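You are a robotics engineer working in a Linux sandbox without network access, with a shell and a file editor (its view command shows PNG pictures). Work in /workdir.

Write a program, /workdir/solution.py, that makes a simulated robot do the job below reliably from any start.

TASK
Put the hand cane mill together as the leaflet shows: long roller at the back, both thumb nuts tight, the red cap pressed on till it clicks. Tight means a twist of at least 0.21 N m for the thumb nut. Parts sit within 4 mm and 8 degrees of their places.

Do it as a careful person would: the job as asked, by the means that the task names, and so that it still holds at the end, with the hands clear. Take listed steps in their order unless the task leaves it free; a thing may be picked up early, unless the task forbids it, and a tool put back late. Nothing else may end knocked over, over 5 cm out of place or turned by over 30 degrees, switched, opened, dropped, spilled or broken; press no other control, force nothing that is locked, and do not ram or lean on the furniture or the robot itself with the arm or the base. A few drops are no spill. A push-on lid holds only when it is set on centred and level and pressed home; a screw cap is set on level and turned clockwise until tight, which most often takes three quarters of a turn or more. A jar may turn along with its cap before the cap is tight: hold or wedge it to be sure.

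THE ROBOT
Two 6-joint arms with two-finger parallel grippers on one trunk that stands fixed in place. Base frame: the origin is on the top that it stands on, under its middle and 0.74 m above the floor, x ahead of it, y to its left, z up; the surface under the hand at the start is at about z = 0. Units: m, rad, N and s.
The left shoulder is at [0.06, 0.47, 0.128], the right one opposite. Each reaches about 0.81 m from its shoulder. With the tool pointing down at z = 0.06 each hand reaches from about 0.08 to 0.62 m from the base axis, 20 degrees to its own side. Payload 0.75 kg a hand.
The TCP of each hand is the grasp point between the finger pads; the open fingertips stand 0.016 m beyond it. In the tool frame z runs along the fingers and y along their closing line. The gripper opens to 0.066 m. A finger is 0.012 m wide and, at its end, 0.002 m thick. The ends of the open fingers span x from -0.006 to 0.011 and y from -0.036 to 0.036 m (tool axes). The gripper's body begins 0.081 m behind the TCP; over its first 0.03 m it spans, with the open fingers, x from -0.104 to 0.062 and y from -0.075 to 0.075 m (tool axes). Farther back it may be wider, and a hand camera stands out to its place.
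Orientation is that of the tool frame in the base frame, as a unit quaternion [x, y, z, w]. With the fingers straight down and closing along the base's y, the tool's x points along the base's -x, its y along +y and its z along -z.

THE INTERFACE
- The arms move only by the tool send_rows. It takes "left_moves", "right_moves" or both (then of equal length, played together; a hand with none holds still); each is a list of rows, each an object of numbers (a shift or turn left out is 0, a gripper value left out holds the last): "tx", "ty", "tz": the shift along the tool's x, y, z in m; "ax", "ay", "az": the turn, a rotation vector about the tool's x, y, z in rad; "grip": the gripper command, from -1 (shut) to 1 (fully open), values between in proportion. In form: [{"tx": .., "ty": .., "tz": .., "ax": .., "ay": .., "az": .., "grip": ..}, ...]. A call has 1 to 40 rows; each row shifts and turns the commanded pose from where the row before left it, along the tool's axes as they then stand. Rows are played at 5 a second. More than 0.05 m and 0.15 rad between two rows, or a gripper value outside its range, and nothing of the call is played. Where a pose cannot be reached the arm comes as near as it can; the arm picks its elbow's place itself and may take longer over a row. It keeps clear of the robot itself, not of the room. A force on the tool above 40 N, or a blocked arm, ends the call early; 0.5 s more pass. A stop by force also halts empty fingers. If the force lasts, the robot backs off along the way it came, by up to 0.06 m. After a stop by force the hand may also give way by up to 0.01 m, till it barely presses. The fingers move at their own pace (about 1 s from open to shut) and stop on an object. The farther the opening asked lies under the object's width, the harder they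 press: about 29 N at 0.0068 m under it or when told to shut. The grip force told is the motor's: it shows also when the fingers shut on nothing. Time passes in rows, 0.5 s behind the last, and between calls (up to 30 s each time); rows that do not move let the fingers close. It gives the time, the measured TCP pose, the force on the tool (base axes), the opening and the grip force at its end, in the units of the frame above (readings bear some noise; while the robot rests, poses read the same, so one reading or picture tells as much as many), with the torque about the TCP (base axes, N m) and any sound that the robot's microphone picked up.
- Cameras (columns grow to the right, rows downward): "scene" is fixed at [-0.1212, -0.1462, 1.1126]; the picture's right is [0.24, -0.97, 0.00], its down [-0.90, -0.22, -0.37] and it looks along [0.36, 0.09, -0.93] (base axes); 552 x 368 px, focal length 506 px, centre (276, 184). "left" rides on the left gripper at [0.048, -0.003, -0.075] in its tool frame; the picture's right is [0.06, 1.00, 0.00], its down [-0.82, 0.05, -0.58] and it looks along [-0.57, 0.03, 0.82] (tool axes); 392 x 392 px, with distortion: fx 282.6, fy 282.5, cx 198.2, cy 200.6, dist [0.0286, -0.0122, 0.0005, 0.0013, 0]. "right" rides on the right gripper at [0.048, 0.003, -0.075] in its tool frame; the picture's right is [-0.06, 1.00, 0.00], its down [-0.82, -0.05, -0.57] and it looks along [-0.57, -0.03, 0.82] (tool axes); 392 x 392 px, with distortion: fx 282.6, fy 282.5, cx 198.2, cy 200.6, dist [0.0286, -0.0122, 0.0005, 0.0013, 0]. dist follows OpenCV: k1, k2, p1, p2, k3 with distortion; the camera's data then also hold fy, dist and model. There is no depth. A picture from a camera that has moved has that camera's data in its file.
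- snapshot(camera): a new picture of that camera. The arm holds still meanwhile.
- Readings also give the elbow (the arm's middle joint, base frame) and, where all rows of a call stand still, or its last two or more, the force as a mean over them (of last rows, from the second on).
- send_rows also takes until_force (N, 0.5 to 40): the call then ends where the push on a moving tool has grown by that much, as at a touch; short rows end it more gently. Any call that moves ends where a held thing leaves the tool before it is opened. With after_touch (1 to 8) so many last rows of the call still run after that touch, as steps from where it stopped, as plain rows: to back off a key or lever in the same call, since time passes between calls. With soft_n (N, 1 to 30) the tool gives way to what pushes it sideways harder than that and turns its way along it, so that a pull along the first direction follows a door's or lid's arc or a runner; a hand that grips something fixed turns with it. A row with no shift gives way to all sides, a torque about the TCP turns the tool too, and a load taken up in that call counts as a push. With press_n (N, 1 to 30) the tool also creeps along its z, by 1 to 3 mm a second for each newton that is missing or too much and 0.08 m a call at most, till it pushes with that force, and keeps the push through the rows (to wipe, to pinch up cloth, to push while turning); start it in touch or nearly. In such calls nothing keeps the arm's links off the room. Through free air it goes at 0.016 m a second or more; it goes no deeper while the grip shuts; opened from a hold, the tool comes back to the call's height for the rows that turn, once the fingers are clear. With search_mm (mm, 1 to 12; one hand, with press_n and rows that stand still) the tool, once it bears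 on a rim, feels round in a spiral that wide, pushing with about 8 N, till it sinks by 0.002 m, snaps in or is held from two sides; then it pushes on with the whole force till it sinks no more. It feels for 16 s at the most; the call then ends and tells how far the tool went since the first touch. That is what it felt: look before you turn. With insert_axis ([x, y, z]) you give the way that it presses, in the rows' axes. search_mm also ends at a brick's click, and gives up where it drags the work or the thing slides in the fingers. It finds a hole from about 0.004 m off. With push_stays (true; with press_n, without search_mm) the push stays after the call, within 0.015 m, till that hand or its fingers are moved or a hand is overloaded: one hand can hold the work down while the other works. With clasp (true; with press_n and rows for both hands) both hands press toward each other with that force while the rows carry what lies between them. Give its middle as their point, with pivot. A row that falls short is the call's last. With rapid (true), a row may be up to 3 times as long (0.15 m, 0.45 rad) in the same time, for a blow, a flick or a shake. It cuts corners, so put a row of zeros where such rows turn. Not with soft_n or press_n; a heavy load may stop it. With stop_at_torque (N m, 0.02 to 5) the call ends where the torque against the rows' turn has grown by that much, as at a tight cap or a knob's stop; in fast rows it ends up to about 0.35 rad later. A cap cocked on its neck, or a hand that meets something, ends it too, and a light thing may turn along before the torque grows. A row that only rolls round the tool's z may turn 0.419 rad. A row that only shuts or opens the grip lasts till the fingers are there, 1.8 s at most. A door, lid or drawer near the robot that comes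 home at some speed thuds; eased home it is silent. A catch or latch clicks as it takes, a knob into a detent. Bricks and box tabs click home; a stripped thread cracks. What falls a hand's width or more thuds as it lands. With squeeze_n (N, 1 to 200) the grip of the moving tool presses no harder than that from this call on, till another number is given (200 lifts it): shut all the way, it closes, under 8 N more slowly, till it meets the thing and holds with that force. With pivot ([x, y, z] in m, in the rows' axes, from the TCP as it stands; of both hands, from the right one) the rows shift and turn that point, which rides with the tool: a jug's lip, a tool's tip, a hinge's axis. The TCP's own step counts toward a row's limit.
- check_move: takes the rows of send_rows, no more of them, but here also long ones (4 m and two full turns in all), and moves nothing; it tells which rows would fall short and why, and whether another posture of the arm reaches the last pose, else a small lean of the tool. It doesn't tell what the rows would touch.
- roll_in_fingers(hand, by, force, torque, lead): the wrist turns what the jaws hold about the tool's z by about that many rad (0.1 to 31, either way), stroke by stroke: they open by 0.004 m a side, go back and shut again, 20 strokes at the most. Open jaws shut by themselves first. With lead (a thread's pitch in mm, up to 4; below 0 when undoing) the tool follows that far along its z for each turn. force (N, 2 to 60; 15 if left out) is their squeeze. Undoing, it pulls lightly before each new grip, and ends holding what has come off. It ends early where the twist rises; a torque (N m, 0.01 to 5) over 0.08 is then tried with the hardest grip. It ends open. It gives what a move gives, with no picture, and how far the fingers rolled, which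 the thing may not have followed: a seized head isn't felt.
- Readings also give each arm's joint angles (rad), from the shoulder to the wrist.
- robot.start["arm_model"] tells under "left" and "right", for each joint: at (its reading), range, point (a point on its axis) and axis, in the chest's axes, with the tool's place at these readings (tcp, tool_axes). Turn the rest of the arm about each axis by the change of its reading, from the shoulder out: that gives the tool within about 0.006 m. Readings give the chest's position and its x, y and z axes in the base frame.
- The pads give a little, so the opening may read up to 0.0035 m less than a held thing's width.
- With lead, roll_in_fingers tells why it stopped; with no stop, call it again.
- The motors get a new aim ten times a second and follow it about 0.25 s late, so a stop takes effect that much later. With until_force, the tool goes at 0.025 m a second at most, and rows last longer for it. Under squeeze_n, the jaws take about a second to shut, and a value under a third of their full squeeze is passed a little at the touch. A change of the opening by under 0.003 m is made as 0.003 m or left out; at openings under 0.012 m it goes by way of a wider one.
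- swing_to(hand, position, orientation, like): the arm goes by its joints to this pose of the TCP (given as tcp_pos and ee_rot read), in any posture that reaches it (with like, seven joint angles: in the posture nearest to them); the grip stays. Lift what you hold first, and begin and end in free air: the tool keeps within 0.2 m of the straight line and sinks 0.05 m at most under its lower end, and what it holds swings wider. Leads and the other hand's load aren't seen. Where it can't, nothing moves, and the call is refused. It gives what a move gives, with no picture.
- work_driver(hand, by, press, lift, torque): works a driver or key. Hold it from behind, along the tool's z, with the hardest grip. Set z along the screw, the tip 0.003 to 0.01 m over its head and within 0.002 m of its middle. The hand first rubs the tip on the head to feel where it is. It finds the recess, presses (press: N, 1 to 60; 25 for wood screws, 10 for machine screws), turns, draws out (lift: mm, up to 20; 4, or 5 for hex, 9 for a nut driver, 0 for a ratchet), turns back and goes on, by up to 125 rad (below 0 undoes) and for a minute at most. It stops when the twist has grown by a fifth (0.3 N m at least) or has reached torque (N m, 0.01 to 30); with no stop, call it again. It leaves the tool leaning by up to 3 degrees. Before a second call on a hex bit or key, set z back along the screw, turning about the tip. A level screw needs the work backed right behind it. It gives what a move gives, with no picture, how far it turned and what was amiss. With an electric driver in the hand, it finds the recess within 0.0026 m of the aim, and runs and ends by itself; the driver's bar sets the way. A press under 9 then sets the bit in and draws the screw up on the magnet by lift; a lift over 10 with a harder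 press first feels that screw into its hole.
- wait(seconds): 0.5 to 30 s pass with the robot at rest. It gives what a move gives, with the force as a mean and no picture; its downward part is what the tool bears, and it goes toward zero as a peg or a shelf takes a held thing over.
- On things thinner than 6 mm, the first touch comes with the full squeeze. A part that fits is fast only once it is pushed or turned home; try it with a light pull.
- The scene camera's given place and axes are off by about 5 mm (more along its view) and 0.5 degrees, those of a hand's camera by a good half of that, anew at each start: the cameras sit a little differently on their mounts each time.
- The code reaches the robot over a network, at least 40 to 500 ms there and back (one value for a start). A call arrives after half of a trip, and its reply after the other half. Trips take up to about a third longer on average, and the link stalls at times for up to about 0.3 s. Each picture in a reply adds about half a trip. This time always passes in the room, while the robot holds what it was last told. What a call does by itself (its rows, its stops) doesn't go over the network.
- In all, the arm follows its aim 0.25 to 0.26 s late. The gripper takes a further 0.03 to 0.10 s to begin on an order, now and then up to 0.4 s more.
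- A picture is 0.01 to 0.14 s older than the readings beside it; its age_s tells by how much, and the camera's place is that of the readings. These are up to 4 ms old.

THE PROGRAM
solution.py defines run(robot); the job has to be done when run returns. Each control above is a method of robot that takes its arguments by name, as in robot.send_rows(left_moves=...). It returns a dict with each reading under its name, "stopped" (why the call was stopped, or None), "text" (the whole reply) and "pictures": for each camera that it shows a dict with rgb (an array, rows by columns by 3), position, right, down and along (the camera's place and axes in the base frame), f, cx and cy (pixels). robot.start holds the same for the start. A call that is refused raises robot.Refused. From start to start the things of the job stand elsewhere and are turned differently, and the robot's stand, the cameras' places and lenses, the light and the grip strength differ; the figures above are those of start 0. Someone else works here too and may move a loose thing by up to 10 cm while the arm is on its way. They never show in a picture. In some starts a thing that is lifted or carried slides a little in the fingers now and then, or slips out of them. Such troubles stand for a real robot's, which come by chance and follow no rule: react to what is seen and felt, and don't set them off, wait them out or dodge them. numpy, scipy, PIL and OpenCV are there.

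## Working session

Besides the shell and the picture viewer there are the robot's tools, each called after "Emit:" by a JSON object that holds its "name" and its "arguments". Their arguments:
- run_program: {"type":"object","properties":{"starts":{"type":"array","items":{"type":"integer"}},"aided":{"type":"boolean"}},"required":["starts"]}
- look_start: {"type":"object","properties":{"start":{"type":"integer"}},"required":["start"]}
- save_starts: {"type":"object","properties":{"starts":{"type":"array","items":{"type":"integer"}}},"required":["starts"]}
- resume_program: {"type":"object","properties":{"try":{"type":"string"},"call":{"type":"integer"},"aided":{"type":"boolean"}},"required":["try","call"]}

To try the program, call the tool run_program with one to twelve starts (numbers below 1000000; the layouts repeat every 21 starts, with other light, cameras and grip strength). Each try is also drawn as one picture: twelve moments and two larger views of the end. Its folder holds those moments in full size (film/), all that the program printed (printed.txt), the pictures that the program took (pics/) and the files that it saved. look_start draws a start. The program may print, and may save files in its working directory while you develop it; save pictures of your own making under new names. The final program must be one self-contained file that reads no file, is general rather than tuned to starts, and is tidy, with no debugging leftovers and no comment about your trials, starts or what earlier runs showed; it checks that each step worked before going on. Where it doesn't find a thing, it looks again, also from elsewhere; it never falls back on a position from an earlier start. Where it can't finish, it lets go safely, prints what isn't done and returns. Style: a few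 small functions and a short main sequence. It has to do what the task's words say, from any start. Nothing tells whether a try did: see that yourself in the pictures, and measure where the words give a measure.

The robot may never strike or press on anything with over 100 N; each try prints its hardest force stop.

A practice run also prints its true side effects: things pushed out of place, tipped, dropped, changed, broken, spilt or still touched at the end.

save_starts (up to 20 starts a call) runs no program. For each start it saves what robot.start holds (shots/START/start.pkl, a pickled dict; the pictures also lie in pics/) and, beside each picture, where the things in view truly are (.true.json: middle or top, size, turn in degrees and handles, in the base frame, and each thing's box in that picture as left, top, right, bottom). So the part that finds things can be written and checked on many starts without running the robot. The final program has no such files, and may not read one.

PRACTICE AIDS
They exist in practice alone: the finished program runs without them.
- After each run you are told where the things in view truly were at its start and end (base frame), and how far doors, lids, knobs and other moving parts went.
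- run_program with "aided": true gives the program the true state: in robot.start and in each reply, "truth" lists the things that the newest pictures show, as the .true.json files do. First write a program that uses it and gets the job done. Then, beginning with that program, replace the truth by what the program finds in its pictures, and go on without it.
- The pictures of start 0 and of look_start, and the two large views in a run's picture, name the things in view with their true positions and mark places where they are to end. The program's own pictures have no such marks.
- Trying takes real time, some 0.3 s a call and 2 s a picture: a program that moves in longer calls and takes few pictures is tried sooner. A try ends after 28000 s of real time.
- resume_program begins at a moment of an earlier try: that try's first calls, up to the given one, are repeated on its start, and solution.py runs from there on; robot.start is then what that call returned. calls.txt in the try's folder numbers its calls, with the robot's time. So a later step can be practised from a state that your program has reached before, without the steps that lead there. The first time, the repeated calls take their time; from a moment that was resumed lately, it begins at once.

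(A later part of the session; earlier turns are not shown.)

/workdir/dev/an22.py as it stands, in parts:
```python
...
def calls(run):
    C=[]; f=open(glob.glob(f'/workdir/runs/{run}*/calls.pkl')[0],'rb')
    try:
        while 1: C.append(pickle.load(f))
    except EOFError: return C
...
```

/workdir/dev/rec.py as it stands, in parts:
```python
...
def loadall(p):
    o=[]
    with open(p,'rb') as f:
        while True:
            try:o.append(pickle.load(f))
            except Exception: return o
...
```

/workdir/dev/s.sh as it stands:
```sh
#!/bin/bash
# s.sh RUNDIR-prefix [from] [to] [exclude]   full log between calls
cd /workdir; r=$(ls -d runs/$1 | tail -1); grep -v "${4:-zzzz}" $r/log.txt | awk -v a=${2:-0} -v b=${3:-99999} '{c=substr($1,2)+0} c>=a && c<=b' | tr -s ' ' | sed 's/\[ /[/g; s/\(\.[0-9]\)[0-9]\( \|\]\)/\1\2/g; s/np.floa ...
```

Emit:
{"name": "run_program", "arguments": {"starts": [23,33,34,35], "aided": true}}

```text
start 23: the program ran to its end; ended at 2131 s after 1026 calls; force stops 0; side effects: none; picture: runs/040_start23/film.png
truly, at the start (base frame, m): mill foot middle [0.266, 0.056, 0.061], turned -94.0 degrees; bush middle [0.398, -0.049, 0.011], turned -22.0 degrees; long roller middle [0.47, 0.342, 0.07], turned 164.0 degrees; drive gear middle [0.277, -0.279, 0.012], turned 80.0 degrees; bush middle [0.287, 0.333, 0.011], turned -63.0 degrees; short roller middle [0.554, 0.37, 0.052], turned 95.0 degrees; gear middle [0.033, -0.114, 0.008], turned 13.0 degrees; short roller middle [0.219, 0.252, 0.052], turned -6.0 degrees; spacer middle [0.139, 0.164, 0.034], turned 12.0 degrees; strainer cup middle [0.427, 0.075, 0.015], turned 86.0 degrees; bearing plate middle [0.391, -0.329, 0.018], turned -94.0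 degrees; crank middle [0.249, -0.343, 0.032], turned 176.0 degrees; thumb nut middle [0.349, -0.157, 0.008], turned -8.0 degrees; thumb nut middle [0.104, -0.29, 0.008], turned -84.0 degrees; crank cap middle [0.27, 0.499, 0.009], turned 142.0 degrees; roller block middle [0.4, 0.33, 0.013], turned -90.0 degrees
truly, at the end (base frame, m): mill foot middle [0.266, 0.056, 0.061], turned -94.0 degrees; long roller middle [0.296, 0.054, 0.091], turned 86.0 degrees; drive gear middle [0.296, 0.055, 0.122], turned 176.0 degrees; short roller middle [0.275, 0.096, 0.073], turned 42.0 degrees; gear middle [0.275, 0.096, 0.117], turned 42.0 degrees; short roller middle [0.271, 0.017, 0.073], turned -78.0 degrees; gear middle [0.271, 0.017, 0.117], turned -79.0 degrees; spacer middle [0.278, -0.051, 0.064], turned 30.0 degrees; spacer middle [0.292, 0.16, 0.064], turned -14.0 degrees; strainer cup middle [0.241, 0.058, 0.031], turned 102.0 degrees; bearing plate middle [0.285, 0.055, 0.103], turned -94.0 degrees; crank middle [0.333, 0.052, 0.164], turned -4.0 degrees; thumb nut middle [0.278, -0.05, 0.115], turned -108.0 degrees; crank cap middle [0.296, 0.054, 0.159], turned 68.0 degrees; roller block middle [0.4, 0.33, 0.013], turned -90.0 degrees; plate rest middle [0.391, -0.329, 0.007], turned -94.0 degrees
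The mill is put together.

start 33: the program ran to its end; ended at 2364 s after 1138 calls; force stops 1, the hardest at 40 N; side effects: none; picture: runs/040_start33/film.png
truly, at the start (base frame, m): mill foot middle [0.208, 0.029, 0.061], turned -86.0 degrees; bush middle [0.341, 0.159, 0.011], turned -161.0 degrees; long roller middle [0.532, 0.371, 0.07], turned 20.0 degrees; drive gear middle [0.303, -0.182, 0.012], turned 52.0 degrees; bush middle [0.215, 0.281, 0.011], turned -150.0 degrees; short roller middle [0.411, 0.504, 0.052], turned 128.0 degrees; gear middle [0.457, -0.054, 0.008], turned -122.0 degrees; bush middle [0.491, 0.437, 0.011], turned 105.0 degrees; short roller middle [0.404, 0.238, 0.059], turned -87.0 degrees; gear middle [0.142, -0.327, 0.008], turned -58.0 degrees; spacer middle [0.456, 0.043, 0.034], turned -179.0 degrees; spacer middle [0.349, -0.046, 0.034], turned 53.0 degrees; strainer cup middle [0.109, 0.262, 0.015], turned -22.0 degrees; bearing plate middle [0.405, -0.26, 0.018], turned -79.0 degrees; crank middle [0.218, -0.408, 0.032], turned 81.0 degrees; thumb nut middle [0.226, -0.165, 0.008], turned 51.0 degrees
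truly, at the end (base frame, m): mill foot middle [0.208, 0.029, 0.061], turned -86.0 degrees; long roller middle [0.239, 0.031, 0.091], turned -87.0 degrees; drive gear middle [0.239, 0.032, 0.122], turned 93.0 degrees; short roller middle [0.212, 0.069, 0.073], turned 19.0 degrees; gear middle [0.212, 0.069, 0.117], turned -70.0 degrees; short roller middle [0.22, -0.011, 0.073], turned -161.0 degrees; gear middle [0.219, -0.011, 0.117], turned -70.0 degrees; spacer middle [0.22, 0.135, 0.064], turned 166.0 degrees; spacer middle [0.235, -0.074, 0.064], turned 61.0 degrees; strainer cup middle [0.184, 0.026, 0.031], turned 17.0 degrees; bearing plate middle [0.228, 0.031, 0.103], turned -86.0 degrees; crank middle [0.276, 0.034, 0.164], turned 3.0 degrees; thumb nut middle [0.219, 0.135, 0.115], turned -142.0 degrees; thumb nut middle [0.235, -0.075, 0.115], turned 62.0 degrees; crank cap middle [0.239, 0.031, 0.159], turned -46.0 degrees; roller block middle [0.399, 0.318, 0.013], turned -87.0 degrees
Trouble with the plate: the right arm stopped short.
Trouble with the crank: the crank has shifted too far in the fingers.
The mill is put together.

start 34: the program ran to its end; ended at 2495 s after 1170 calls; force stops 0; side effects: none; picture: runs/040_start34/film.png
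truly, at the start (base frame, m): mill foot middle [0.134, -0.182, 0.061], turned 9.0 degrees; bush middle [0.129, -0.014, 0.011], turned 124.0 degrees; long roller middle [0.522, 0.12, 0.022], turned 92.0 degrees; drive gear middle [0.34, -0.227, 0.012], turned 87.0 degrees; bush middle [0.2, 0.149, 0.011], turned 19.0 degrees; short roller middle [0.469, 0.311, 0.022], turned 177.0 degrees; gear middle [0.248, -0.364, 0.008], turned 100.0 degrees; bush middle [0.25, 0.236, 0.011], turned 120.0 degrees; short roller middle [0.273, 0.085, 0.052], turned -50.0 degrees; gear middle [0.215, -0.587, 0.008], turned 35.0 degrees; spacer middle [0.184, -0.001, 0.034], turned -38.0 degrees; spacer middle [0.117, 0.189, 0.034], turned -78.0 degrees; strainer cup middle [0.083, 0.141, 0.015], turned -13.0 degrees; bearing plate middle [0.373, -0.444, 0.018], turned -105.0 degrees; crank middle [0.183, -0.388, 0.032], turned -90.0 degrees; thumb nut middle [0.109, -0.342, 0.008], turned -103.0 degrees
truly, at the end (base frame, m): mill foot middle [0.134, -0.182, 0.061], turned 9.0 degrees; drive gear middle [0.129, -0.151, 0.122], turned -171.0 degrees; short roller middle [0.173, -0.168, 0.073], turned 174.0 degrees; gear middle [0.173, -0.168, 0.117], turned 84.0 degrees; short roller middle [0.094, -0.18, 0.073], turned -5.0 degrees; gear middle [0.094, -0.18, 0.117], turned 84.0 degrees; strainer cup middle [0.138, -0.205, 0.031], turned -43.0 degrees; bearing plate middle [0.131, -0.163, 0.103], turned 9.0 degrees; crank middle [0.123, -0.115, 0.164], turned 99.0 degrees; thumb nut middle [0.027, -0.18, 0.115], turned -114.0 degrees; thumb nut middle [0.235, -0.146, 0.115], turned -135.0 degrees; crank cap middle [0.13, -0.151, 0.159], turned 35.0 degrees; plate rest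 middle [0.373, -0.444, 0.007], turned -105.0 degrees
Trouble with the long roller: the long roller is not where it should be.
Trouble with the long roller: the left arm stopped short.
Trouble with the nut: the nut left the fingers.
Trouble with the nut: it found no way there; nothing moved.
Trouble with the nut: the nut left the fingers.
Trouble with the nut: the right arm stopped short.
The mill is put together.

start 35: the program ran to its end; ended at 2021 s after 1038 calls; force stops 0; side effects: none; picture: runs/040_start35/film.png
truly, at the start (base frame, m): mill foot middle [0.246, -0.123, 0.061], turned 90.0 degrees; bush middle [0.389, -0.073, 0.011], turned -75.0 degrees; long roller middle [0.502, 0.165, 0.07], turned 150.0 degrees; drive gear middle [0.286, -0.315, 0.012], turned -90.0 degrees; bush middle [0.507, 0.245, 0.011], turned 71.0 degrees; short roller middle [0.326, 0.297, 0.052], turned -170.0 degrees; gear middle [0.438, -0.183, 0.008], turned -66.0 degrees; bush middle [0.214, 0.069, 0.011], turned -115.0 degrees; short roller middle [0.458, -0.058, 0.052], turned -79.0 degrees; gear middle [0.17, -0.608, 0.008], turned 131.0 degrees; spacer middle [0.397, 0.0, 0.034], turned -136.0 degrees; spacer middle [0.099, 0.014, 0.034], turned -4.0 degrees; strainer cup middle [0.217, 0.326, 0.015], turned -56.0 degrees; bearing plate middle [0.436, -0.448, 0.018], turned -95.0 degrees; crank middle [0.284, -0.479, 0.032], turned -14.0 degrees; thumb nut middle [0.114, -0.233, 0.008], turned 147.0 degrees
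truly, at the end (base frame, m): mill foot middle [0.246, -0.123, 0.061], turned 90.0 degrees; long roller middle [0.216, -0.123, 0.091], turned 90.0 degrees; drive gear middle [0.216, -0.123, 0.122], turned -89.0 degrees; gear middle [0.238, -0.083, 0.117], turned -14.0 degrees; gear middle [0.239, -0.163, 0.117], turned -74.0 degrees; strainer cup middle [0.272, -0.124, 0.031], turned -72.0 degrees; bearing plate middle [0.228, -0.123, 0.103], turned 91.0 degrees; crank middle [0.179, -0.123, 0.164], turned 180.0 degrees; thumb nut middle [0.226, -0.018, 0.115], turned 170.0 degrees; thumb nut middle [0.228, -0.228, 0.115], turned 148.0 degrees; crank cap middle [0.216, -0.123, 0.159], turned -36.0 degrees; plate rest middle [0.436, -0.448, 0.007], turned -95.0 degrees
Trouble with the bush: the bush is not where it should be.
Trouble with the cap: the cap has shifted too far in the fingers.
Trouble with the cap: the cap is not where it should be.
The mill is put together.
```

```bash
cd /workdir; for s in 23 33 34 35; do echo "--- $s"; W=170 dev/s.sh 040_start$s 0 9999 | grep "=====\|TROUBLE\|AUDIT\|CRASH\|END\|stuck\|ROCK\|TIGHTEN\|PRESS\|SHIFT\|ROBOT.*\(click\|thud\|snap\|crack\)"; done
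```

```text
--- 23
c151 #0 AUDIT 22 
c151 #0 ===== cup t426 cpu72
c184 #12 ===== bush t486 cpu73
c219 #24 ===== bush t548 cpu76
c255 #36 ===== bush t613 cpu78
c297 #48 ===== short roller t713 cpu79
c348 #61 ===== short roller t799 cpu80
c404 #74 ===== long roller t895 cpu82
c459 #87 ===== spacer t985 cpu83
c502 #99 ===== spacer t1061 cpu86
c542 #113 ===== plate t1135 cpu88
c605 #125 ROCK (0, 0) -0.1 7.5 [([-39.5, -1.7, 73.0], 136, 0), ([40.6, -1.1, 73.0], 16, 0)] [([0.9, 22.1, 91.0], 180, 0)]
c618 #129 ===== nut t1269 cpu91
c692 #139 TIGHTEN [0.3]
c694 #139 ===== nut t1432 cpu93
c694 #139 SHIFT nut [347.4 -158.1 11. ]
c796 #155 TIGHTEN [0.3 0.4]
c798 #155 ===== drive gear t1643 cpu98
c860 #168 ===== gear t1766 cpu100
c904 #181 ===== gear t1854 cpu102
c936 #193 ===== crank t1928 cpu105
c985 #205 ===== cap t2029 cpu108
c1023 #218 ROBOT send_rows heard: snap
c1023 #218 PRESS 18 [-1.2 2.3 20.6] [296.2 51.7 182.0]
c1026 #218 END 2130.7 111.417324951 270 MB
--- 33
c103 #0 AUDIT 22 
c103 #0 ===== cup t308 cpu61
c136 #12 ===== bush t365 cpu62
c166 #22 PECK bush [0. 0.] stuck [0.9 -3.5 12.9 ] T(43 0 40) t9
c188 #28 ===== bush t471 cpu66
c224 #40 ===== bush t529 cpu68
c261 #52 ===== short roller t593 cpu69
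c309 #65 ===== short roller t676 cpu71
c372 #78 ===== long roller t776 cpu73
c422 #91 ===== spacer t852 cpu74
c467 #103 ===== spacer t934 cpu77
c514 #115 ===== plate t1021 cpu79
c526 #118 TROUBLE the right arm stopped short
c547 #122 ===== plate t1101 cpu90
c606 #134 ROCK (0, 0) 6.9 12.4 [([-39.6, -1.2, 73.0], 106, 0), ([41.7, 1.1, 73.0], 285, 0)] [([1.2, 23.0, 91.0], 0, 0)]
c629 #138 ===== nut t1242 cpu92
c698 #148 TIGHTEN [0.3]
c700 #148 ===== nut t1387 cpu94
c700 #148 SHIFT nut [225.3 -164.9 11. ]
c802 #164 TIGHTEN [0.3 0.4]
c804 #164 ===== drive gear t1602 cpu101
c855 #177 ===== gear t1691 cpu103
c887 #190 ===== gear t1749 cpu105
c926 #203 ===== crank t1814 cpu107
c942 #209 TROUBLE the crank has shifted too far in the fingers
c1040 #225 ===== crank t2166 cpu193
c1085 #237 ===== cap t2254 cpu195
c1135 #250 ROBOT send_rows heard: snap
c1135 #250 PRESS 18 [0.4 0.3 19.7] [238.6 28.1 181.8]
c1138 #250 END 2363.5 197.538277773 267 MB
--- 34
c100 #0 AUDIT 22 
c100 #0 ===== cup t288 cpu114
c134 #12 ===== bush t356 cpu115
c166 #24 ===== bush t412 cpu119
c202 #36 ===== bush t476 cpu121
c241 #48 ===== short roller t565 cpu122
c296 #61 ===== short roller t666 cpu123
c354 #75 ===== long roller t780 cpu125
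c360 #77 TROUBLE the long roller is not where it should be
c380 #81 ===== long roller t856 cpu136
c395 #84 TROUBLE the left arm stopped short
c417 #88 ===== long roller t962 cpu146
c480 #100 ===== spacer t1087 cpu148
c531 #112 ===== spacer t1186 cpu152
c582 #126 ===== plate t1284 cpu156
c640 #138 ROCK (0, 0) 7.4 12.2 [([40.6, -1.3, 73.0], 165, 0), ([-39.4, -0.8, 73.0], 346, 0)] [([-0.1, 23.4, 91.0], 180, 0)]
c663 #142 ===== nut t1419 cpu159
c676 #146 TROUBLE the nut left the fingers
c699 #150 ===== nut t1533 cpu171
c706 #152 TROUBLE it found no way there; nothing moved
c706 #152 ===== nut t1551 cpu171
c720 #156 TROUBLE the nut left the fingers
c743 #160 ===== nut t1665 cpu184
c743 #160 SHIFT nut [111.2 -344.2 11. ]
c749 #161 TROUBLE the right arm stopped short
c749 #161 ===== nut t1681 cpu186
c749 #161 SHIFT nut [110.7 -344.9 10.6]
c853 #177 TIGHTEN [0.2 0.3 0.3]
c855 #177 ===== nut t1882 cpu190
c855 #177 SHIFT nut [28.4 -334.7 6.9 ]
c958 #195 TIGHTEN [0.3]
c960 #195 ===== drive gear t2091 cpu193
c1004 #207 ===== gear t2161 cpu196
c1039 #220 ===== gear t2228 cpu200
c1070 #232 ===== crank t2283 cpu202
c1118 #244 ===== cap t2368 cpu204
c1166 #257 ROBOT send_rows heard: snap
c1166 #257 PRESS 18 [-0.2 -2.4 20.4] [131.9 -146.9 180.2]
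c1169 #257 END 2494.9 206.264598332 320 MB
--- 35
c104 #0 AUDIT 22 
c104 #0 ===== cup t284 cpu62
c140 #12 ===== bush t359 cpu63
c177 #24 ===== bush t429 cpu67
c214 #36 ===== bush t488 cpu69
c221 #38 TROUBLE the bush is not where it should be
c241 #42 ===== bush t561 cpu72
c275 #54 ===== short roller t618 cpu73
c335 #69 ===== short roller t720 cpu75
c396 #84 ===== long roller t843 cpu76
c446 #99 ===== spacer t924 cpu78
c493 #113 ===== spacer t1008 cpu82
c537 #125 ===== plate t1087 cpu85
c604 #139 ===== nut t1184 cpu87
c675 #149 TIGHTEN [0.2 0.3 0.4]
c677 #149 ===== nut t1334 cpu88
c751 #161 TIGHTEN [0.3 0.3]
c753 #161 ===== drive gear t1478 cpu90
c804 #173 ===== gear t1560 cpu93
c836 #185 ===== gear t1610 cpu95
c873 #198 ===== crank t1674 cpu96
c915 #210 ===== cap t1753 cpu98
c953 #220 TROUBLE the cap has shifted too far in the fingers
c972 #223 TROUBLE the cap is not where it should be
c989 #227 ===== cap t1930 cpu105
c1035 #240 ROBOT send_rows heard: snap
c1035 #240 PRESS 18 [0. -0.1 20.1] [211.1 -119.4 180.4]
c1038 #240 END 2020.7 107.904084752 267 MB
```

View /workdir/runs/040_start34/film.png

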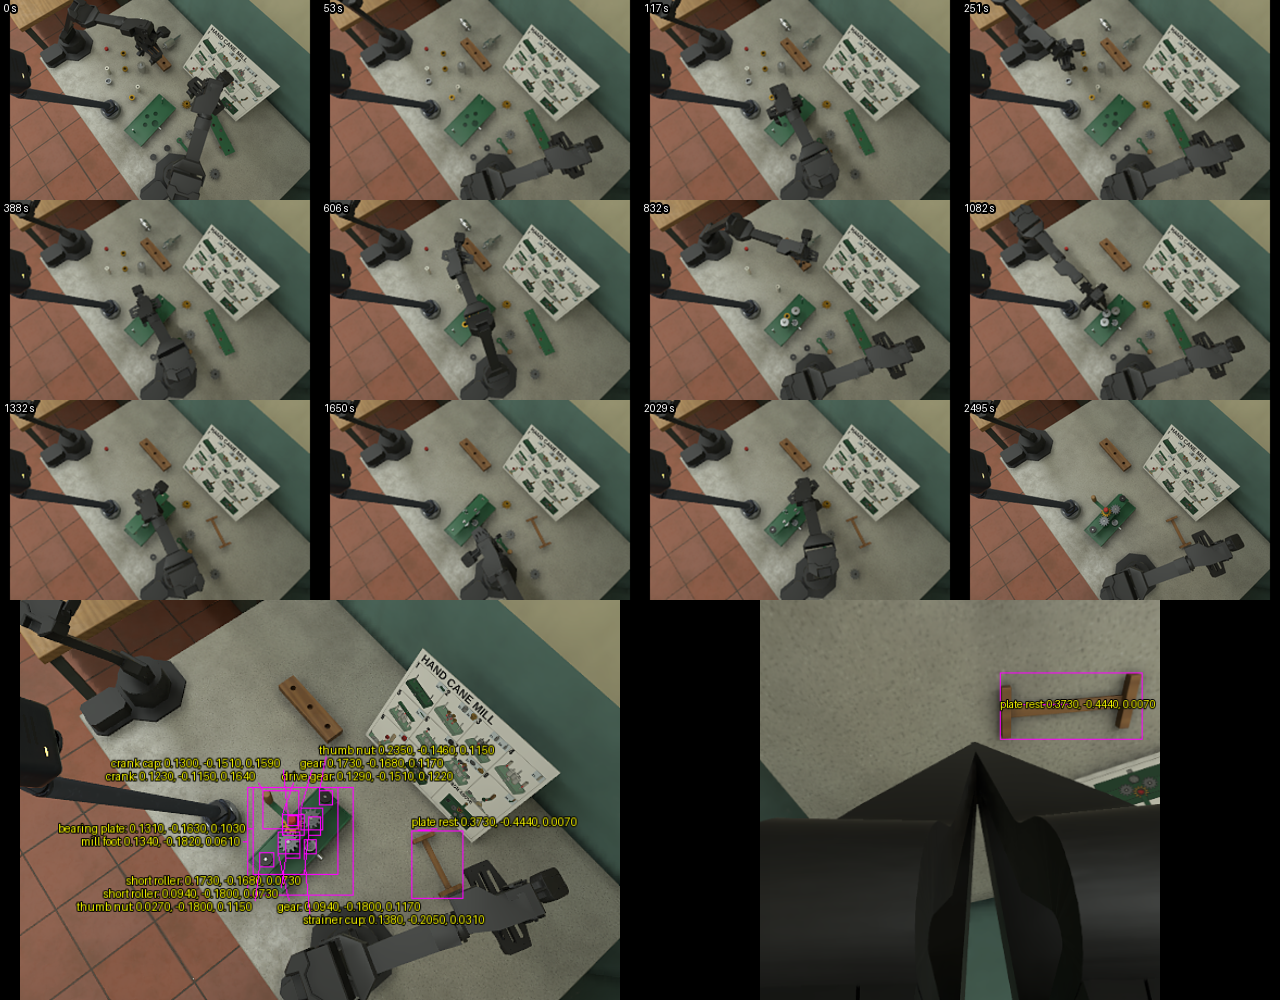

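```bash
cd /workdir; W=260 dev/s.sh 040_start33 514 560 | head -60; echo; W=220 dev/s.sh 040_start33 926 1045 | head -90
```

```text
c514 #114 MILL 0.6 467 [0.2 0.1 -0.4 -0.1 0.0 0.0]
c514 #115 RESULT spacer 0.9 [0.4 0.3 1.6 -0.4 -0.4 0.3] [([-104.9, 11.4, 64.0], 251, 0), ([104.6, 11.7, 64.0], 147, 0)]
c514 #115 ===== plate t1021 cpu79
c514 #115 PLAN plate right 11.8 lean 12 [402.9 -259.0 18. ]
c518 #115 SIGHT plate 0.8 338 [1.5 1.4 -3.2]
c521 #116 SIGHT plate 0.8 463 [-0.1 0.2 -0.1]
c523 #117 SIGHT plate 0.8 527 [-0.0 0.2 0.1]
c523 #118 miss [-0.4 0.0 0.3 -0.0 0.0 0.2]
c525 #118 ROBOT send_rows stopped in row 14 (right hand): the held thing left the tool; the commanded pose is now the measured one
c526 #118 TROUBLE the right arm stopped short
c539 #118 CANDIDATE 14.5 [404.8 -259.1 18. ] 0
c547 #122 EXAMINE plate [404.8 -259.1 18. ] 0.9 937 [404.7 -259.1 14.0] 1
c547 #122 ===== plate t1101 cpu90
c547 #122 PLAN plate right 14.9 lean 12 [404.7 -259.1 14.0]
c551 #122 SIGHT plate 0.8 347 [-0.7 0.4 0.7]
c554 #123 SIGHT plate 0.8 461 [0.0 0.2 0.2 ]
c556 #124 SIGHT plate 0.8 528 [0.0 -0.0 -0.3]
c556 #125 miss [-0.7 0.9 0.3 0.3 0.0 0.1]
c559 #125 LOAD plate 0.8 [-0.3 -0.0 -0.4 0.4 -0.0 0.2 ] 53.6
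c559 #126 OUTLOOK [44.8 3.6]

c926 #202 MILL 0.7 625 [-0.1 -0.2 -0.2 -0.0 -0.0 0.0]
c926 #203 RESULT gear 0.8 [0.7 0.0 0.2 -0.4 -0.1 0.4] [([-39.6, -1.2, 117.0], 16, 0), ([40.7, 0.2, 117.0], 16, 0)]
c926 #203 ===== crank t1814 cpu107
c926 #203 PLAN crank right 9.8 lean 12 [219.1 -401.6 3.2]
c930 #203 SIGHT crank 0.8 238 [1.0 0.3 -2.1 ]
c933 #204 SIGHT crank 0.7 265 [-0.1 0.1 -0.5]
c935 #205 SIGHT crank 0.8 239 [0.1 -0.1 -0.5]
c936 #206 miss [-0.7 0.5 -0.1 -0.0 -0.3 0.0]
c937 #206 ROBOT send_rows stopped in row 1 (right hand): the force on the tool passed its limit at 40 N (the readings are from after the stop); the commanded pose is now the measured one
c939 #206 alt 0.0 0.2 [3.8 0.1 16.4 0.0 -1.8 0.9 ]
c939 #206 alt 0.2 0.2 [0. 0. 0. 0. -0. -0.]
c939 #206 LOAD crank 0.2 [3.5 0.0 16.5 0.0 -1.8 1.1] 28.6
c942 #208 MILL 0.6 708 [-1.5 -0.0 -0.7 0.0 0.7 -0.1 ]
c942 #208 alt 0.0 0.1 [-2.2 0.1 4.3 -0.1 -6.1 -0.3]
c942 #208 alt 0.0 0.1 [-2.2 0.1 4.3 -0.1 -6.1 -0.3]
c942 #208 LOAD crank 0.0 [0.1 -0.0 0.0 0.0 -0.0 0.0] 28.6
c942 #209 SEEN [-0.2 -6.6 45.3 -0.1 -0.4 1.0]
c942 #209 TROUBLE the crank has shifted too far in the fingers
c956 #209 CANDIDATE 3.6 [159.8 -8.2 44. ] 90
c966 #213 EXAMINE crank [159.8 -8.2 44. ] 0.3 286 [161.6 3.7 37.9] 112
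c966 #213 CANDIDATE 3.4 [156.2 36.7 44. ] 90
c976 #217 EXAMINE crank [156.2 36.7 44. ] 0.2 288 [159.1 41.3 36.7] 119
c976 #217 CANDIDATE 3.1 [157.9 16.4 44. ] 90
c984 #221 EXAMINE crank [157.9 16.4 44. ] 0.2 204 [157.2 27.7 25.5 ] 84
c1031 #221 CANDIDATE 9.6 [219.6 -401.5 3.2] 0
c1040 #225 EXAMINE crank [219.6 -401.5 3.2] 0.7 788 [220.3 -401.3 0.4 ] 1
c1040 #225 ===== crank t2166 cpu193
c1040 #225 PLAN crank right 10.0 lean 12 [220.3 -401.3 0.4 ]
c1043 #225 SIGHT crank 0.8 241 [-0.2 -0.1 0.0]
```

```bash
cd /workdir; W=300 dev/s.sh 040_start34 354 430 | head -60; echo; W=300 dev/s.sh 040_start34 663 790 | head -110
```

```text
c354 #74 MILL 0.8 216 [0.0 -0.2 0.1 -0.0 -0.1 0.0]
c354 #75 RESULT short roller 0.7 [-0.5 -0.1 0.1 0.5 -0.1 0.2 ] [([40.6, -1.3, 73.0], 165, 0), ([-39.4, -0.8, 73.0], 346, 0)]
c354 #75 ===== long roller t780 cpu125
c354 #75 PLAN long roller left 11.1 lean 45 [503.2 116.4 22. ]
c357 #75 SIGHT long roller 0.4 62 [-9.4 0.0 -0.5]
c360 #76 SIGHT long roller 0.2 148 [-1.4 0.0 -0.6 ]
c360 #77 TROUBLE the long roller is not where it should be
c371 #77 CANDIDATE 4.9 [504.4 115.2 22. ] 90
c380 #81 EXAMINE long roller [504.4 115.2 22. ] 0.6 528 [502.9 116.5 22.1] 90
c380 #81 ===== long roller t856 cpu136
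c380 #81 PLAN long roller left 11.1 lean 36 [502.9 116.5 22.1]
c384 #81 SIGHT long roller 0.3 109 [-2.6 -0.1 -0.2 ]
c387 #82 SIGHT long roller 0.3 205 [1.3 -0.9 0.6]
c389 #83 SIGHT long roller 0.4 205 [0.6 0.5 1.0]
c391 #84 miss [0.4 -0.5 -0.2 -0.0 -0.0 -0.1]
c394 #84 ROBOT send_rows stopped in row 36 (left hand): the held thing left the tool; the commanded pose is now the measured one
c395 #84 TROUBLE the left arm stopped short
c408 #84 CANDIDATE 7.3 [503.2 154.1 22. ] 90
c417 #88 EXAMINE long roller [503.2 154.1 22. ] 0.6 801 [503.5 154.9 23.1] 90
c417 #88 ===== long roller t962 cpu146
c417 #88 PLAN long roller left 11.0 lean 36 [503.5 154.9 23.1]
c421 #88 SIGHT long roller 0.5 149 [-0.4 2.3 -0.3]
c424 #89 SIGHT long roller 0.7 209 [-0.3 -1.2 0.2]
c426 #90 SIGHT long roller 0.8 224 [-0.4 -0.2 0.6]
c428 #91 miss [1.0 -0.4 0.5 0.0 0.1 0.0]

c663 #141 MILL 0.6 576 [0.0 -0.3 -0.2 -0.1 0.0 0.1]
c663 #142 RESULT plate 0.7 [-0.6 -0.8 -0.3 0.1 -0.3 0.0] [([0.0, 11.2, 103.0], 0, 0)]
c663 #142 ===== nut t1419 cpu159
c663 #142 PLAN nut right 14.6 lean 0 [28.4 -334.5 11. ]
c666 #142 SIGHT nut 0.8 161 [0.6 -1.5 -0.8]
c669 #143 SIGHT nut 0.7 203 [-0.1 0.3 -0.9]
c671 #144 SIGHT nut 0.8 208 [-0.1 0.0 -0.4]
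c673 #145 miss [0.7 -3.0 14.2 0.0 0.1 0.0]
c676 #146 TROUBLE the nut left the fingers
c690 #146 CANDIDATE 7.6 [28.4 -335.7 11. ] 0
c699 #150 EXAMINE nut [28.4 -335.7 11. ] 0.7 362 [28.4 -334.8 6.9] 2
c699 #150 ===== nut t1533 cpu171
c699 #150 PLAN nut right 18.0 lean 0 [28.4 -334.8 6.9]
c702 #150 SIGHT nut 0.7 157 [0.1 -0.3 0.8]
c705 #151 SIGHT nut 0.8 168 [0.1 -0.4 0.5]
c706 #152 ROBOT send_rows right hand out of reach, approached as far as the arm can: row 1 (row 1: the arm would meet the robot's body; short by 0.007 m and 0.0 rad)
c706 #152 TROUBLE it found no way there; nothing moved
c706 #152 ===== nut t1551 cpu171
c706 #152 PLAN nut right 18.8 lean 0 [28.7 -335.6 8.3]
c709 #152 SIGHT nut 0.8 163 [-0.0 0.2 0.4 ]
c712 #153 SIGHT nut 0.8 198 [-0.0 -0.2 -0.3 ]
c714 #154 SIGHT nut 0.7 201 [0.2 0.0 -0.1]
c717 #155 miss [1.6 -1.5 20.6 -0.0 0.1 -0.3]
c720 #156 TROUBLE the nut left the fingers
c734 #156 CANDIDATE 7.9 [28.6 -335.9 11. ] 0
c743 #160 EXAMINE nut [28.6 -335.9 11. ] 0.7 364 [28.4 -334.7 6.9 ] 5
c743 #160 ===== nut t1665 cpu184
c743 #160 SHIFT nut [111.2 -344.2 11. ]
c743 #160 PLAN nut right 10.1 lean 12 [111.2 -344.2 11. ]
c746 #160 SIGHT nut 0.9 148 [-0.5 -0.7 -0.3]
c748 #161 ROBOT send_rows right hand out of reach, approached as far as the arm can: row 1 (row 1: the arm would meet the robot's body; short by 0.009 m and 0.0 rad)
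c749 #161 TROUBLE the right arm stopped short
c749 #161 ===== nut t1681 cpu186
c749 #161 SHIFT nut [110.7 -344.9 10.6]
c749 #161 PLAN nut right 10.4 lean 12 [110.7 -344.9 10.6]
c752 #161 SIGHT nut 0.9 161 [0.4 -0.2 -0.0]
c755 #162 SIGHT nut 0.6 206 [-0. 0.5 -0.5]
c757 #163 SIGHT nut 0.7 242 [0.2 -0.2 -0.5 ]
c757 #164 miss [0.9 -0.1 0.4 0.0 -0.2 0.1]
c760 #164 LOAD nut 0.6 [-0.1 -0.1 0.2 0.0 -0.2 0.3] 30.2
c763 #165 LOAD nut 0.6 [-0.0 -0.0 -0.1 0.0 -0.5 0.1] 30.2
c764 #166 at [-0.8 0.6 9.5] F [-1.7 -9.5 -0.1] strain -inf 0 T(34 194 20) t1
c765 #166 at [0.3 1.0 9.0] F [-0.4 -5.3 0.1] strain 0.0 0 T(35 194 20) t1
c766 #166 at [0.4 0.9 8.8] F [-1.4 -2.8 0.3] strain 0.9 0.7 T(35 194 19) t1
c767 #166 at [0.4 0.8 8.6] F [1.3 1.9 1.9] strain 3.2 1.4 T(35 194 19) t1
c768 #166 at [0.1 0.4 8.1] F [-0.5 0.6 0.9] strain 2.7 1.9 T(35 194 18) t1
c769 #166 at [0.1 0.1 7.7] F [0.1 -1. 1.2] strain 3.7 2.6 T(35 194 18) t1
c770 #166 at [0.3 -0.0 6.1] F [-0.1 -1.7 2.1] strain 4.1 2.1 T(35 193 16) t1
c771 #166 at [0.0 -0.8 3.3] F [-2. -3.7 0.4] strain 0.7 0.4 T(35 193 14) t1
c772 #166 at [0.0 -0.5 3.1] F [-0.9 -3.7 1.8] strain 3.0 1.3 T(35 193 13) t1
c773 #166 at [0.4 1.0 2.5] F [-0.2 2.5 1.1] strain 2.8 1.8 T(35 194 12) t1
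c774 #166 at [0.5 0.4 0.8] F [0.3 3. 0.7] strain 1.8 1.2 T(35 194 11) t1
c775 #166 at [0.5 0.6 0.4] F [-0.7 1.1 1. ] strain 2.8 1.9 T(35 194 11) t1
c776 #166 at [0.4 0.8 -0.0] F [-1.1 0.2 1.5] strain 3.9 2.5 T(35 194 10) t1
c777 #166 at [0.5 1.1 -1.2] F [0.4 0.3 2.4] strain 4.7 2.4 T(35 194 9) t1
c778 #166 at [0.8 1.1 -1.9] F [-0.8 0. 6.2] strain 8.9 2.8 T(35 194 8) t1
c779 #166 at [0.8 1.1 -1.9] F [-0.2 1.6 9.3] strain 13.1 3.9 T(35 194 8) t1
c782 #166 SIGHT nut 0.8 191 [-0.4 -0.0 -0.1]
c782 #167 PLAN nut right 7.2 lean 0 [140.4 21.0 8.9]
c785 #167 SIGHT nut 0.9 162 [-0.2 0.0 0.2]
c788 #168 SIGHT nut 0.8 209 [0.1 -0.5 -0.4]
c790 #169 SIGHT nut 0.7 240 [0.3 -0.0 -0.0]
c790 #170 miss [0.3 0.1 0.9 -0.1 0.0 0.0]
```

```bash
cd /workdir/dev; export OMP_NUM_THREADS=1 OPENBLAS_NUM_THREADS=1; cat rec.py | head -40; cat > cl.py <<'EOF'
"""cl.py run from to : calls with commanded and measured poses"""
from rec import *
run,a,b=sys.argv[1],int(sys.argv[2]),int(sys.argv[3])
C=loadall(f'/workdir/runs/{run}/calls.pkl')
for i,(n,k,r) in enumerate(C):
    if a<=i+1<=b:
        side=next((s for s in('left','right') if s+'_moves' in k),k.get('hand') or k.get('camera'))
        rows=k.get(side+'_moves',[])
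        d=np.array([[x.get(q,0) for q in('tx','ty','tz')] for x in rows]).sum(0)*1000 if rows else ''
        g=[x['grip'] for x in rows if 'grip' in x]
        if side+'_tcp_pos' in r: print(f'c{i+1}',n[:5],side[0],len(rows),d,np.round(g,2) if g else '','->',np.array(r[side+'_tcp_pos'])*1000,'F',np.array(r[side+'_contact_force']),'w%.1f'%(r[side+'_grip_width']*1000),'gf',r[side+'_grip_force'],np.array(r[side+'_joint angles'])[[0,1,3,4,5,6]],(r.get('stopped') or '')[:60], 't%.1f'%r['time_s'])
        else: print(f'c{i+1}',n,side)
EOF
python3 cl.py 040_start33 930 940; echo; python3 cl.py 040_start34 664 722; python3 cl.py 040_start34 744 760
```

```text
from lib import *
def loadall(p):
    o=[]
    with open(p,'rb') as f:
        while True:
            try:o.append(pickle.load(f))
            except Exception: return o
class Fake:
    class Refused(Exception): pass
def mk(r):
    v=View(*r['view'],[(Shape(*fingers(r['width'])),r['pose'])])
    b=Bench.__new__(Bench); b.things=[]
    for d in r['things']: t=Thing(d['name'],d['pose']); vars(t).update(d); b.things.append(t)
    b.arms=[]
    for s in('left','right'):
        a=Arm.__new__(Arm); a.side=s; a.shoulder=np.array([60,470 if s=='left' else -470,128]); a.zero=a.drift=np.zeros(6); a.held=None; a.width=66
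        a.angles=a.solve(frame((270,540*np.sign(a.shoulder[1]),310))@tool_axes(0,0)); b.arms.append(a)
    a=b.arms[r['side']=='right']; a.angles=a.solve(r['pose']); a.width=r['width']; a.grasp=r['grasp']; a.first_grasp=r['first']; a.mount=inv(r['pose'])@v.camera
    a.held=None if r['held'] is None else b.things[r['held']]; a.look=lambda:v
    return b,a,v
c930 snapshot right
c931 send_ r 1 [0 0 0] [0.27] -> [ 219.1 -448.1   76.9] F [-0.2  0.1  0.7] w41.8 gf 0.0 [ 0.1  -0.37  2.49  0.03  1.23  0.23]  t1829.5
c932 send_ r 5 [-2.77  0.45 11.85]  -> [ 219.5 -447.2   65.8] F [1.7 0.  1.7] w41.8 gf 0.1 [ 0.1  -0.34  2.51  0.04  1.19  0.21]  t1831.2
c933 snapshot right
c934 send_ r 29 [-7.88  0.45 39.82]  -> [ 218.  -447.8   25.6] F [-0.6 -0.1  2.4] w41.8 gf 0.1 [ 0.09 -0.23  2.59  0.04  1.    0.2 ]  t1837.8
c935 snapshot right
c936 send_ r 5 [-0.92  0.3   0.25]  -> [ 217.9 -447.6   24.6] F [-3.3 -0.4 11.5] w41.6 gf 0.0 [ 0.09 -0.22  2.59  0.04  0.99  0.19]  t1839.7
c937 send_ r 1 [0 0 0] [-1.] -> [ 218.7 -447.2   24.9] F [0.2 0.4 4.7] w26.9 gf 29.0 [ 0.09 -0.22  2.59  0.05  0.99  0.18] stopped in row 1 (right hand): the force on the tool passed  t1840.8
c938 send_ r 17 [  2.89   0.21 -41.08]  -> [ 222.  -446.8   61.9] F [ 0.6  0.5 -3.6] w28.6 gf 0.1 [ 0.1  -0.33  2.52  0.04  1.16  0.19]  t1844.8
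c939 snapshot right
c940 send_ r 40 [  24.34  229.64 -147.69]  -> [ 337.  -224.1  204.2] F [-2.5 -2.3 -1. ] w28.6 gf 0.0 [0.69 0.03 1.62 0.07 1.48 1.51]  t1855.1

c664 send_ r 1 [0 0 0] [1.] -> [ 139.2 -161.1  137.8] F [ 0.1  1.8 -1.5] w65.7 gf 0.1 [ 1.34 -0.08  1.97 -0.04  1.26  1.19]  t1420.1
c665 send_ r 30 [198.18 -15.99  67.5 ]  -> [  31.7 -330.3   74.6] F [0.2 0.3 1.6] w65.7 gf 0.1 [ 1.83 -0.62  2.65 -0.04  1.12 -0.01]  t1426.9
c666 snapshot right
c667 send_ r 1 [0 0 0] [0.39] -> [  31.8 -330.5   74.4] F [0.3 0.8 1.8] w45.6 gf 0.0 [ 1.83 -0.62  2.65 -0.05  1.12 -0.01]  t1428.2
c668 send_ r 14 [ 2.51  0.5  33.69]  -> [  31.7 -332.3   41.2] F [-0.5  0.7  2.7] w45.6 gf 0.2 [ 1.83 -0.53  2.73 -0.05  0.95 -0.02]  t1431.7
c669 snapshot right
c670 send_ r 19 [ 0.36  0.52 19.29]  -> [  31.  -332.1   38.1] F [0.4 0.3 1.8] w45.6 gf 0.1 [ 1.83 -0.52  2.73 -0.05  0.94 -0.02]  t1436.4
c671 snapshot right
c672 send_ r 32 [ 0.95 -0.49  6.92]  -> [  30.  -331.9   36.9] F [-0.2  0.6  2.9] w45.6 gf 0.1 [ 1.84 -0.52  2.74 -0.05  0.93 -0.01]  t1443.8
c673 send_ r 32 [ 1.37 -0.22  6.03]  -> [  30.3 -332.5   35.4] F [-0.3  0.2  2.6] w45.6 gf 0.1 [ 1.83 -0.51  2.74 -0.04  0.92 -0.02]  t1450.9
c674 send_ r 1 [0 0 0] [-1.] -> [  30.3 -332.2   34.4] F [-0.1  0.5  2.9] w0.0 gf 25.7 [ 1.83 -0.51  2.74 -0.04  0.91 -0.02]  t1452.6
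c675 send_ r 19 [-11.03  -3.8  -46.23]  -> [  29.4 -325.9   77.2] F [-0.5  0.5 -4.3] w0.0 gf 25.5 [ 1.83 -0.61  2.63 -0.04  1.12 -0.03]  t1457.0
c676 snapshot right
c677 send_ r 1 [0 0 0] [-1.] -> [  29.4 -325.6   77.4] F [-0.7  0.7 -3.2] w0.0 gf 26.1 [ 1.83 -0.61  2.63 -0.04  1.12 -0.03]  t1458.2
c678 send_ r 18 [ -18.7    -7.19 -111.24]  -> [  26.3 -307.2  187.4] F [ 0.3 -0.5 -2.6] w0.0 gf 26.0 [ 1.83 -0.65  2.27 -0.04  1.51 -0.02]  t1462.4
c679 send_ r 1 [0 0 0] [1.] -> [  27.  -306.5  188.4] F [ 0.  -0.7 -2.3] w65.7 gf 0.1 [ 1.82 -0.65  2.27 -0.04  1.52 -0.03]  t1464.1
c680 send_ r 16 [107.74  24.81 -32.27]  -> [  28.  -411.9  231.8] F [-1.4  0.6  0.6] w65.7 gf 0.0 [ 2.08 -0.88  2.24  0.    1.95  0.28]  t1468.0
c681 snapshot right
c682 send_ r 8 [  4.29 -36.65   5.91]  -> [  59.9 -418.   229.5] F [-0.7  1.3  1.7] w65.7 gf 0.1 [ 1.57 -0.94  2.26  0.    1.98  0.28]  t1470.6
c683 snapshot right
c684 send_ r 9 [-64.96  33.68  -9.59]  -> [  34.7 -354.4  223.5] F [ 1.5 -2.2 -2.7] w65.7 gf 0.1 [ 1.84 -0.69  2.19 -0.03  1.82  0.1 ]  t1473.3
c685 snapshot right
c686 send_ r 9 [44.89 51.55  8.25]  -> [   2.4 -409.3  224.5] F [-2.4  0.4  1.9] w65.7 gf 0.1 [ 2.38 -0.82  2.24 -0.02  1.89  0.16]  t1476.0
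c687 snapshot right
c688 send_ r 40 [-157.99 -130.51  -38.68]  -> [ 106.  -515.9  259.1] F [ 0.5  0.2 -4.3] w65.7 gf 0.1 [-0.91 -1.    2.17  0.04  1.93  1.8 ]  t1485.2
c689 send_ r 16 [-51.24  35.76 -12.6 ]  -> [  48.3 -535.7  269.3] F [ 1.6  0.2 -3. ] w65.7 gf 0.0 [-1.97 -1.02  2.14  0.08  1.92  2.31]  t1489.0
c690 snapshot right
c691 send_ r 40 [ 53.3  126.49  66.46]  -> [ 188.3 -499.1  222.5] F [-0.2 -0.5  2.3] w65.7 gf 0.0 [-0.36 -0.68  2.18  0.09  1.78 -0.76]  t1507.4
c692 send_ r 28 [-112.79  -20.29  101.79]  -> [ 174.8 -363.1  133.1] F [ 0.  -0.4  2.8] w65.7 gf 0.1 [ 0.6  -0.43  2.35  0.12  1.51 -2.54]  t1513.7
c693 snapshot right
c694 send_ r 19 [-58.23 -13.04 -70.36]  -> [ 118.7 -344.2  202.1] F [ 0.9 -0.4 -4. ] w65.7 gf 0.1 [ 1.45 -0.78  2.31 -0.22  1.61 -1.68]  t1518.4
c695 snapshot right
c696 send_ r 31 [-83.01  55.75  75.05]  -> [  27.4 -363.1  119.5] F [-0.2  0.8  2.4] w65.7 gf 0.1 [ 1.9  -0.47  2.45 -0.02  1.57  0.09]  t1525.6
c697 snapshot right
c698 send_ r 32 [ 64.35  91.97 -79.62]  -> [-109.6 -378.   163.7] F [ 3.4 -0.7 -1.3] w65.7 gf 0.1 [ 2.81 -0.48  2.26 -0.16  1.46  2.31]  t1533.0
c699 snapshot right
c700 send_ r 1 [0 0 0] [1.] -> [-110.4 -378.   164.3] F [ 2.7 -0.9 -0.9] w65.7 gf 0.1 [ 2.81 -0.48  2.25 -0.16  1.46  2.31]  t1536.2
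c701 send_ r 38 [-70.52 -84.39 112.76]  -> [  31.  -340.5   73.1] F [0.2 0.4 2.3] w65.7 gf 0.1 [ 1.88 -0.7   2.7  -0.07  1.11  0.07]  t1544.5
c702 snapshot right
c703 send_ r 1 [0 0 0] [0.39] -> [  30.9 -340.6   72.1] F [0.2 0.7 2.8] w45.6 gf 0.0 [ 1.88 -0.7   2.7  -0.07  1.11  0.08]  t1545.9
c704 send_ r 16 [ 3.3   0.62 29.71]  -> [  29.  -344.    62.6] F [-0.4  0.2  2.5] w45.6 gf 0.1 [ 1.9  -0.69  2.73 -0.07  1.07  0.1 ]  t1549.7
c705 snapshot right
c706 send_ r 40 [ 3.74 -0.55 22.9 ]  -> [  28.9 -348.1   64.1] F [ 0.3  1.5 -2.2] w45.6 gf 0.1 [ 1.92 -0.7   2.73 -0.07  1.1   0.11]  t1550.9
c707 send_ r 1 [0 0 0] [1.] -> [  28.9 -348.    64.3] F [ 0.1 -0.4 -0.5] w65.7 gf 0.1 [ 1.92 -0.7   2.73 -0.07  1.1   0.11]  t1552.4
c708 send_ r 5 [-17.65  -9.62  -7.05]  -> [  33.6 -331.9   71. ] F [-0.2 -3.8 -1.5] w65.7 gf 0.0 [ 1.84 -0.65  2.68 -0.07  1.09  0.05]  t1554.1
c709 snapshot right
c710 send_ r 1 [0 0 0] [0.39] -> [  33.5 -331.4   71.3] F [ 0.5 -1.6 -1.4] w45.6 gf 0.1 [ 1.84 -0.65  2.68 -0.07  1.09  0.05]  t1555.5
c711 send_ r 14 [ 6.51  2.18 34.83]  -> [  32.8 -331.9   44.2] F [-1.4 -0.3  2.1] w45.6 gf 0.0 [ 1.84 -0.58  2.74 -0.06  0.95  0.04]  t1559.0
c712 snapshot right
c713 send_ r 22 [ 1.7   1.35 20.48]  -> [  32.1 -332.2   42.1] F [-0.4  0.6  1.5] w45.6 gf 0.2 [ 1.84 -0.57  2.75 -0.06  0.94  0.04]  t1564.3
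c714 snapshot right
c715 send_ r 39 [ 1.58 -0.07  8.14]  -> [  31.6 -332.3   42.6] F [ 0.1 -0.3  2.3] w45.6 gf 0.3 [ 1.84 -0.57  2.75 -0.06  0.94  0.04]  t1573.2
c716 send_ r 40 [ 2.07 -0.03  7.99]  -> [  31.8 -331.9   41.6] F [-1.5  1.4  1.2] w45.6 gf 0.0 [ 1.84 -0.57  2.75 -0.06  0.93  0.02]  t1581.9
c717 send_ r 1 [0. 0. 0.]  -> [  31.7 -331.9   41.5] F [-0.4  1.3  0.8] w45.6 gf 0.1 [ 1.84 -0.57  2.75 -0.06  0.93  0.02]  t1582.7
c718 send_ r 1 [0 0 0] [-1.] -> [  31.6 -332.6   40.9] F [0.3 0.4 2.4] w0.0 gf 18.1 [ 1.84 -0.56  2.75 -0.06  0.93  0.04]  t1584.2
c719 send_ r 19 [-14.96  -4.29 -48.4 ]  -> [  30.7 -323.    84.2] F [-0.1  0.9 -3.2] w0.0 gf 18.5 [ 1.84 -0.64  2.62 -0.06  1.13  0.06]  t1588.7
c720 snapshot right
c721 send_ r 1 [0 0 0] [-1.] -> [  30.7 -322.8   84.4] F [-0.7  1.5 -2.9] w0.0 gf 18.0 [ 1.84 -0.64  2.62 -0.06  1.13  0.06]  t1589.8
c722 send_ r 17 [ -30.2    -7.69 -102.33]  -> [  26.4 -296.8  189.3] F [ 0.7 -2.2 -2.8] w0.0 gf 17.9 [ 1.83 -0.64  2.26 -0.06  1.48  0.06]  t1593.9
c744 send_ r 1 [0 0 0] [1.] -> [-108.1 -375.1  161.1] F [ 2.4  0.  -1.4] w65.7 gf 0.1 [ 2.79 -0.47  2.26 -0.16  1.45  2.29]  t1669.7
c745 send_ r 39 [-162.22 -116.5   121.92]  -> [ 107.4 -353.    80.8] F [0.3 0.6 1.3] w65.7 gf 0.1 [ 1.22 -0.52  2.58 -0.02  1.29  0.12]  t1678.2
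c746 snapshot right
c747 send_ r 1 [0 0 0] [0.39] -> [ 107.3 -353.2   80.6] F [-0.3  0.7  2. ] w45.6 gf 0.0 [ 1.22 -0.52  2.58 -0.02  1.29  0.12]  t1679.6
c748 send_ r 17 [-5.98 -0.71 32.61]  -> [ 107.2 -353.4   80.5] F [ 0.  -0.4  1.3] w45.6 gf 0.0 [ 1.22 -0.52  2.58 -0.02  1.29  0.12]  t1680.5
c749 swing r 0   -> [ 107.  -353.3   80.4] F [ 1.  -0.6 -0.5] w45.6 gf 0.2 [ 1.22 -0.52  2.58 -0.02  1.29  0.13]  t1681.4
c750 send_ r 1 [0 0 0] [1.] -> [ 107.1 -353.3   80.5] F [ 0.9  1.4 -0.8] w65.7 gf 0.2 [ 1.22 -0.52  2.58 -0.02  1.29  0.12]  t1684.0
c751 send_ r 4 [-21.66  -4.36   3.  ]  -> [ 118.8 -340.5   71.6] F [-2.4 -2.5 -0.8] w65.7 gf 0.1 [ 1.19 -0.42  2.55 -0.04  1.23  0.08]  t1685.5
c752 snapshot right
c753 send_ r 1 [0 0 0] [0.39] -> [ 119.6 -340.3   71.9] F [-0.6 -1.6 -0.6] w45.6 gf 0.0 [ 1.19 -0.42  2.55 -0.04  1.23  0.07]  t1686.9
c754 send_ r 11 [-2.01  2.85 35.92]  -> [ 117.8 -339.7   39.5] F [0.  0.1 2.1] w45.6 gf 0.1 [ 1.2  -0.33  2.62 -0.04  1.08  0.06]  t1689.7
c755 snapshot right
c756 send_ r 14 [-3.83  0.76 16.94]  -> [ 118.2 -338.6   22.1] F [0.3 0.3 3.1] w45.6 gf 0.1 [ 1.2  -0.26  2.64 -0.04  0.99  0.06]  t1693.5
c757 snapshot right
c758 send_ r 1 [0 0 0] [-1.] -> [ 118.1 -338.8   21.9] F [-0.1  1.2  4.3] w30.2 gf 32.8 [ 1.2  -0.26  2.64 -0.04  0.99  0.06]  t1695.0
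c759 send_ r 17 [  2.12  -2.08 -40.21]  -> [ 117.8 -338.3   57. ] F [ 0.4  0.5 -4.2] w30.2 gf 32.9 [ 1.2  -0.38  2.58 -0.04  1.16  0.06]  t1699.1
c760 snapshot right
```

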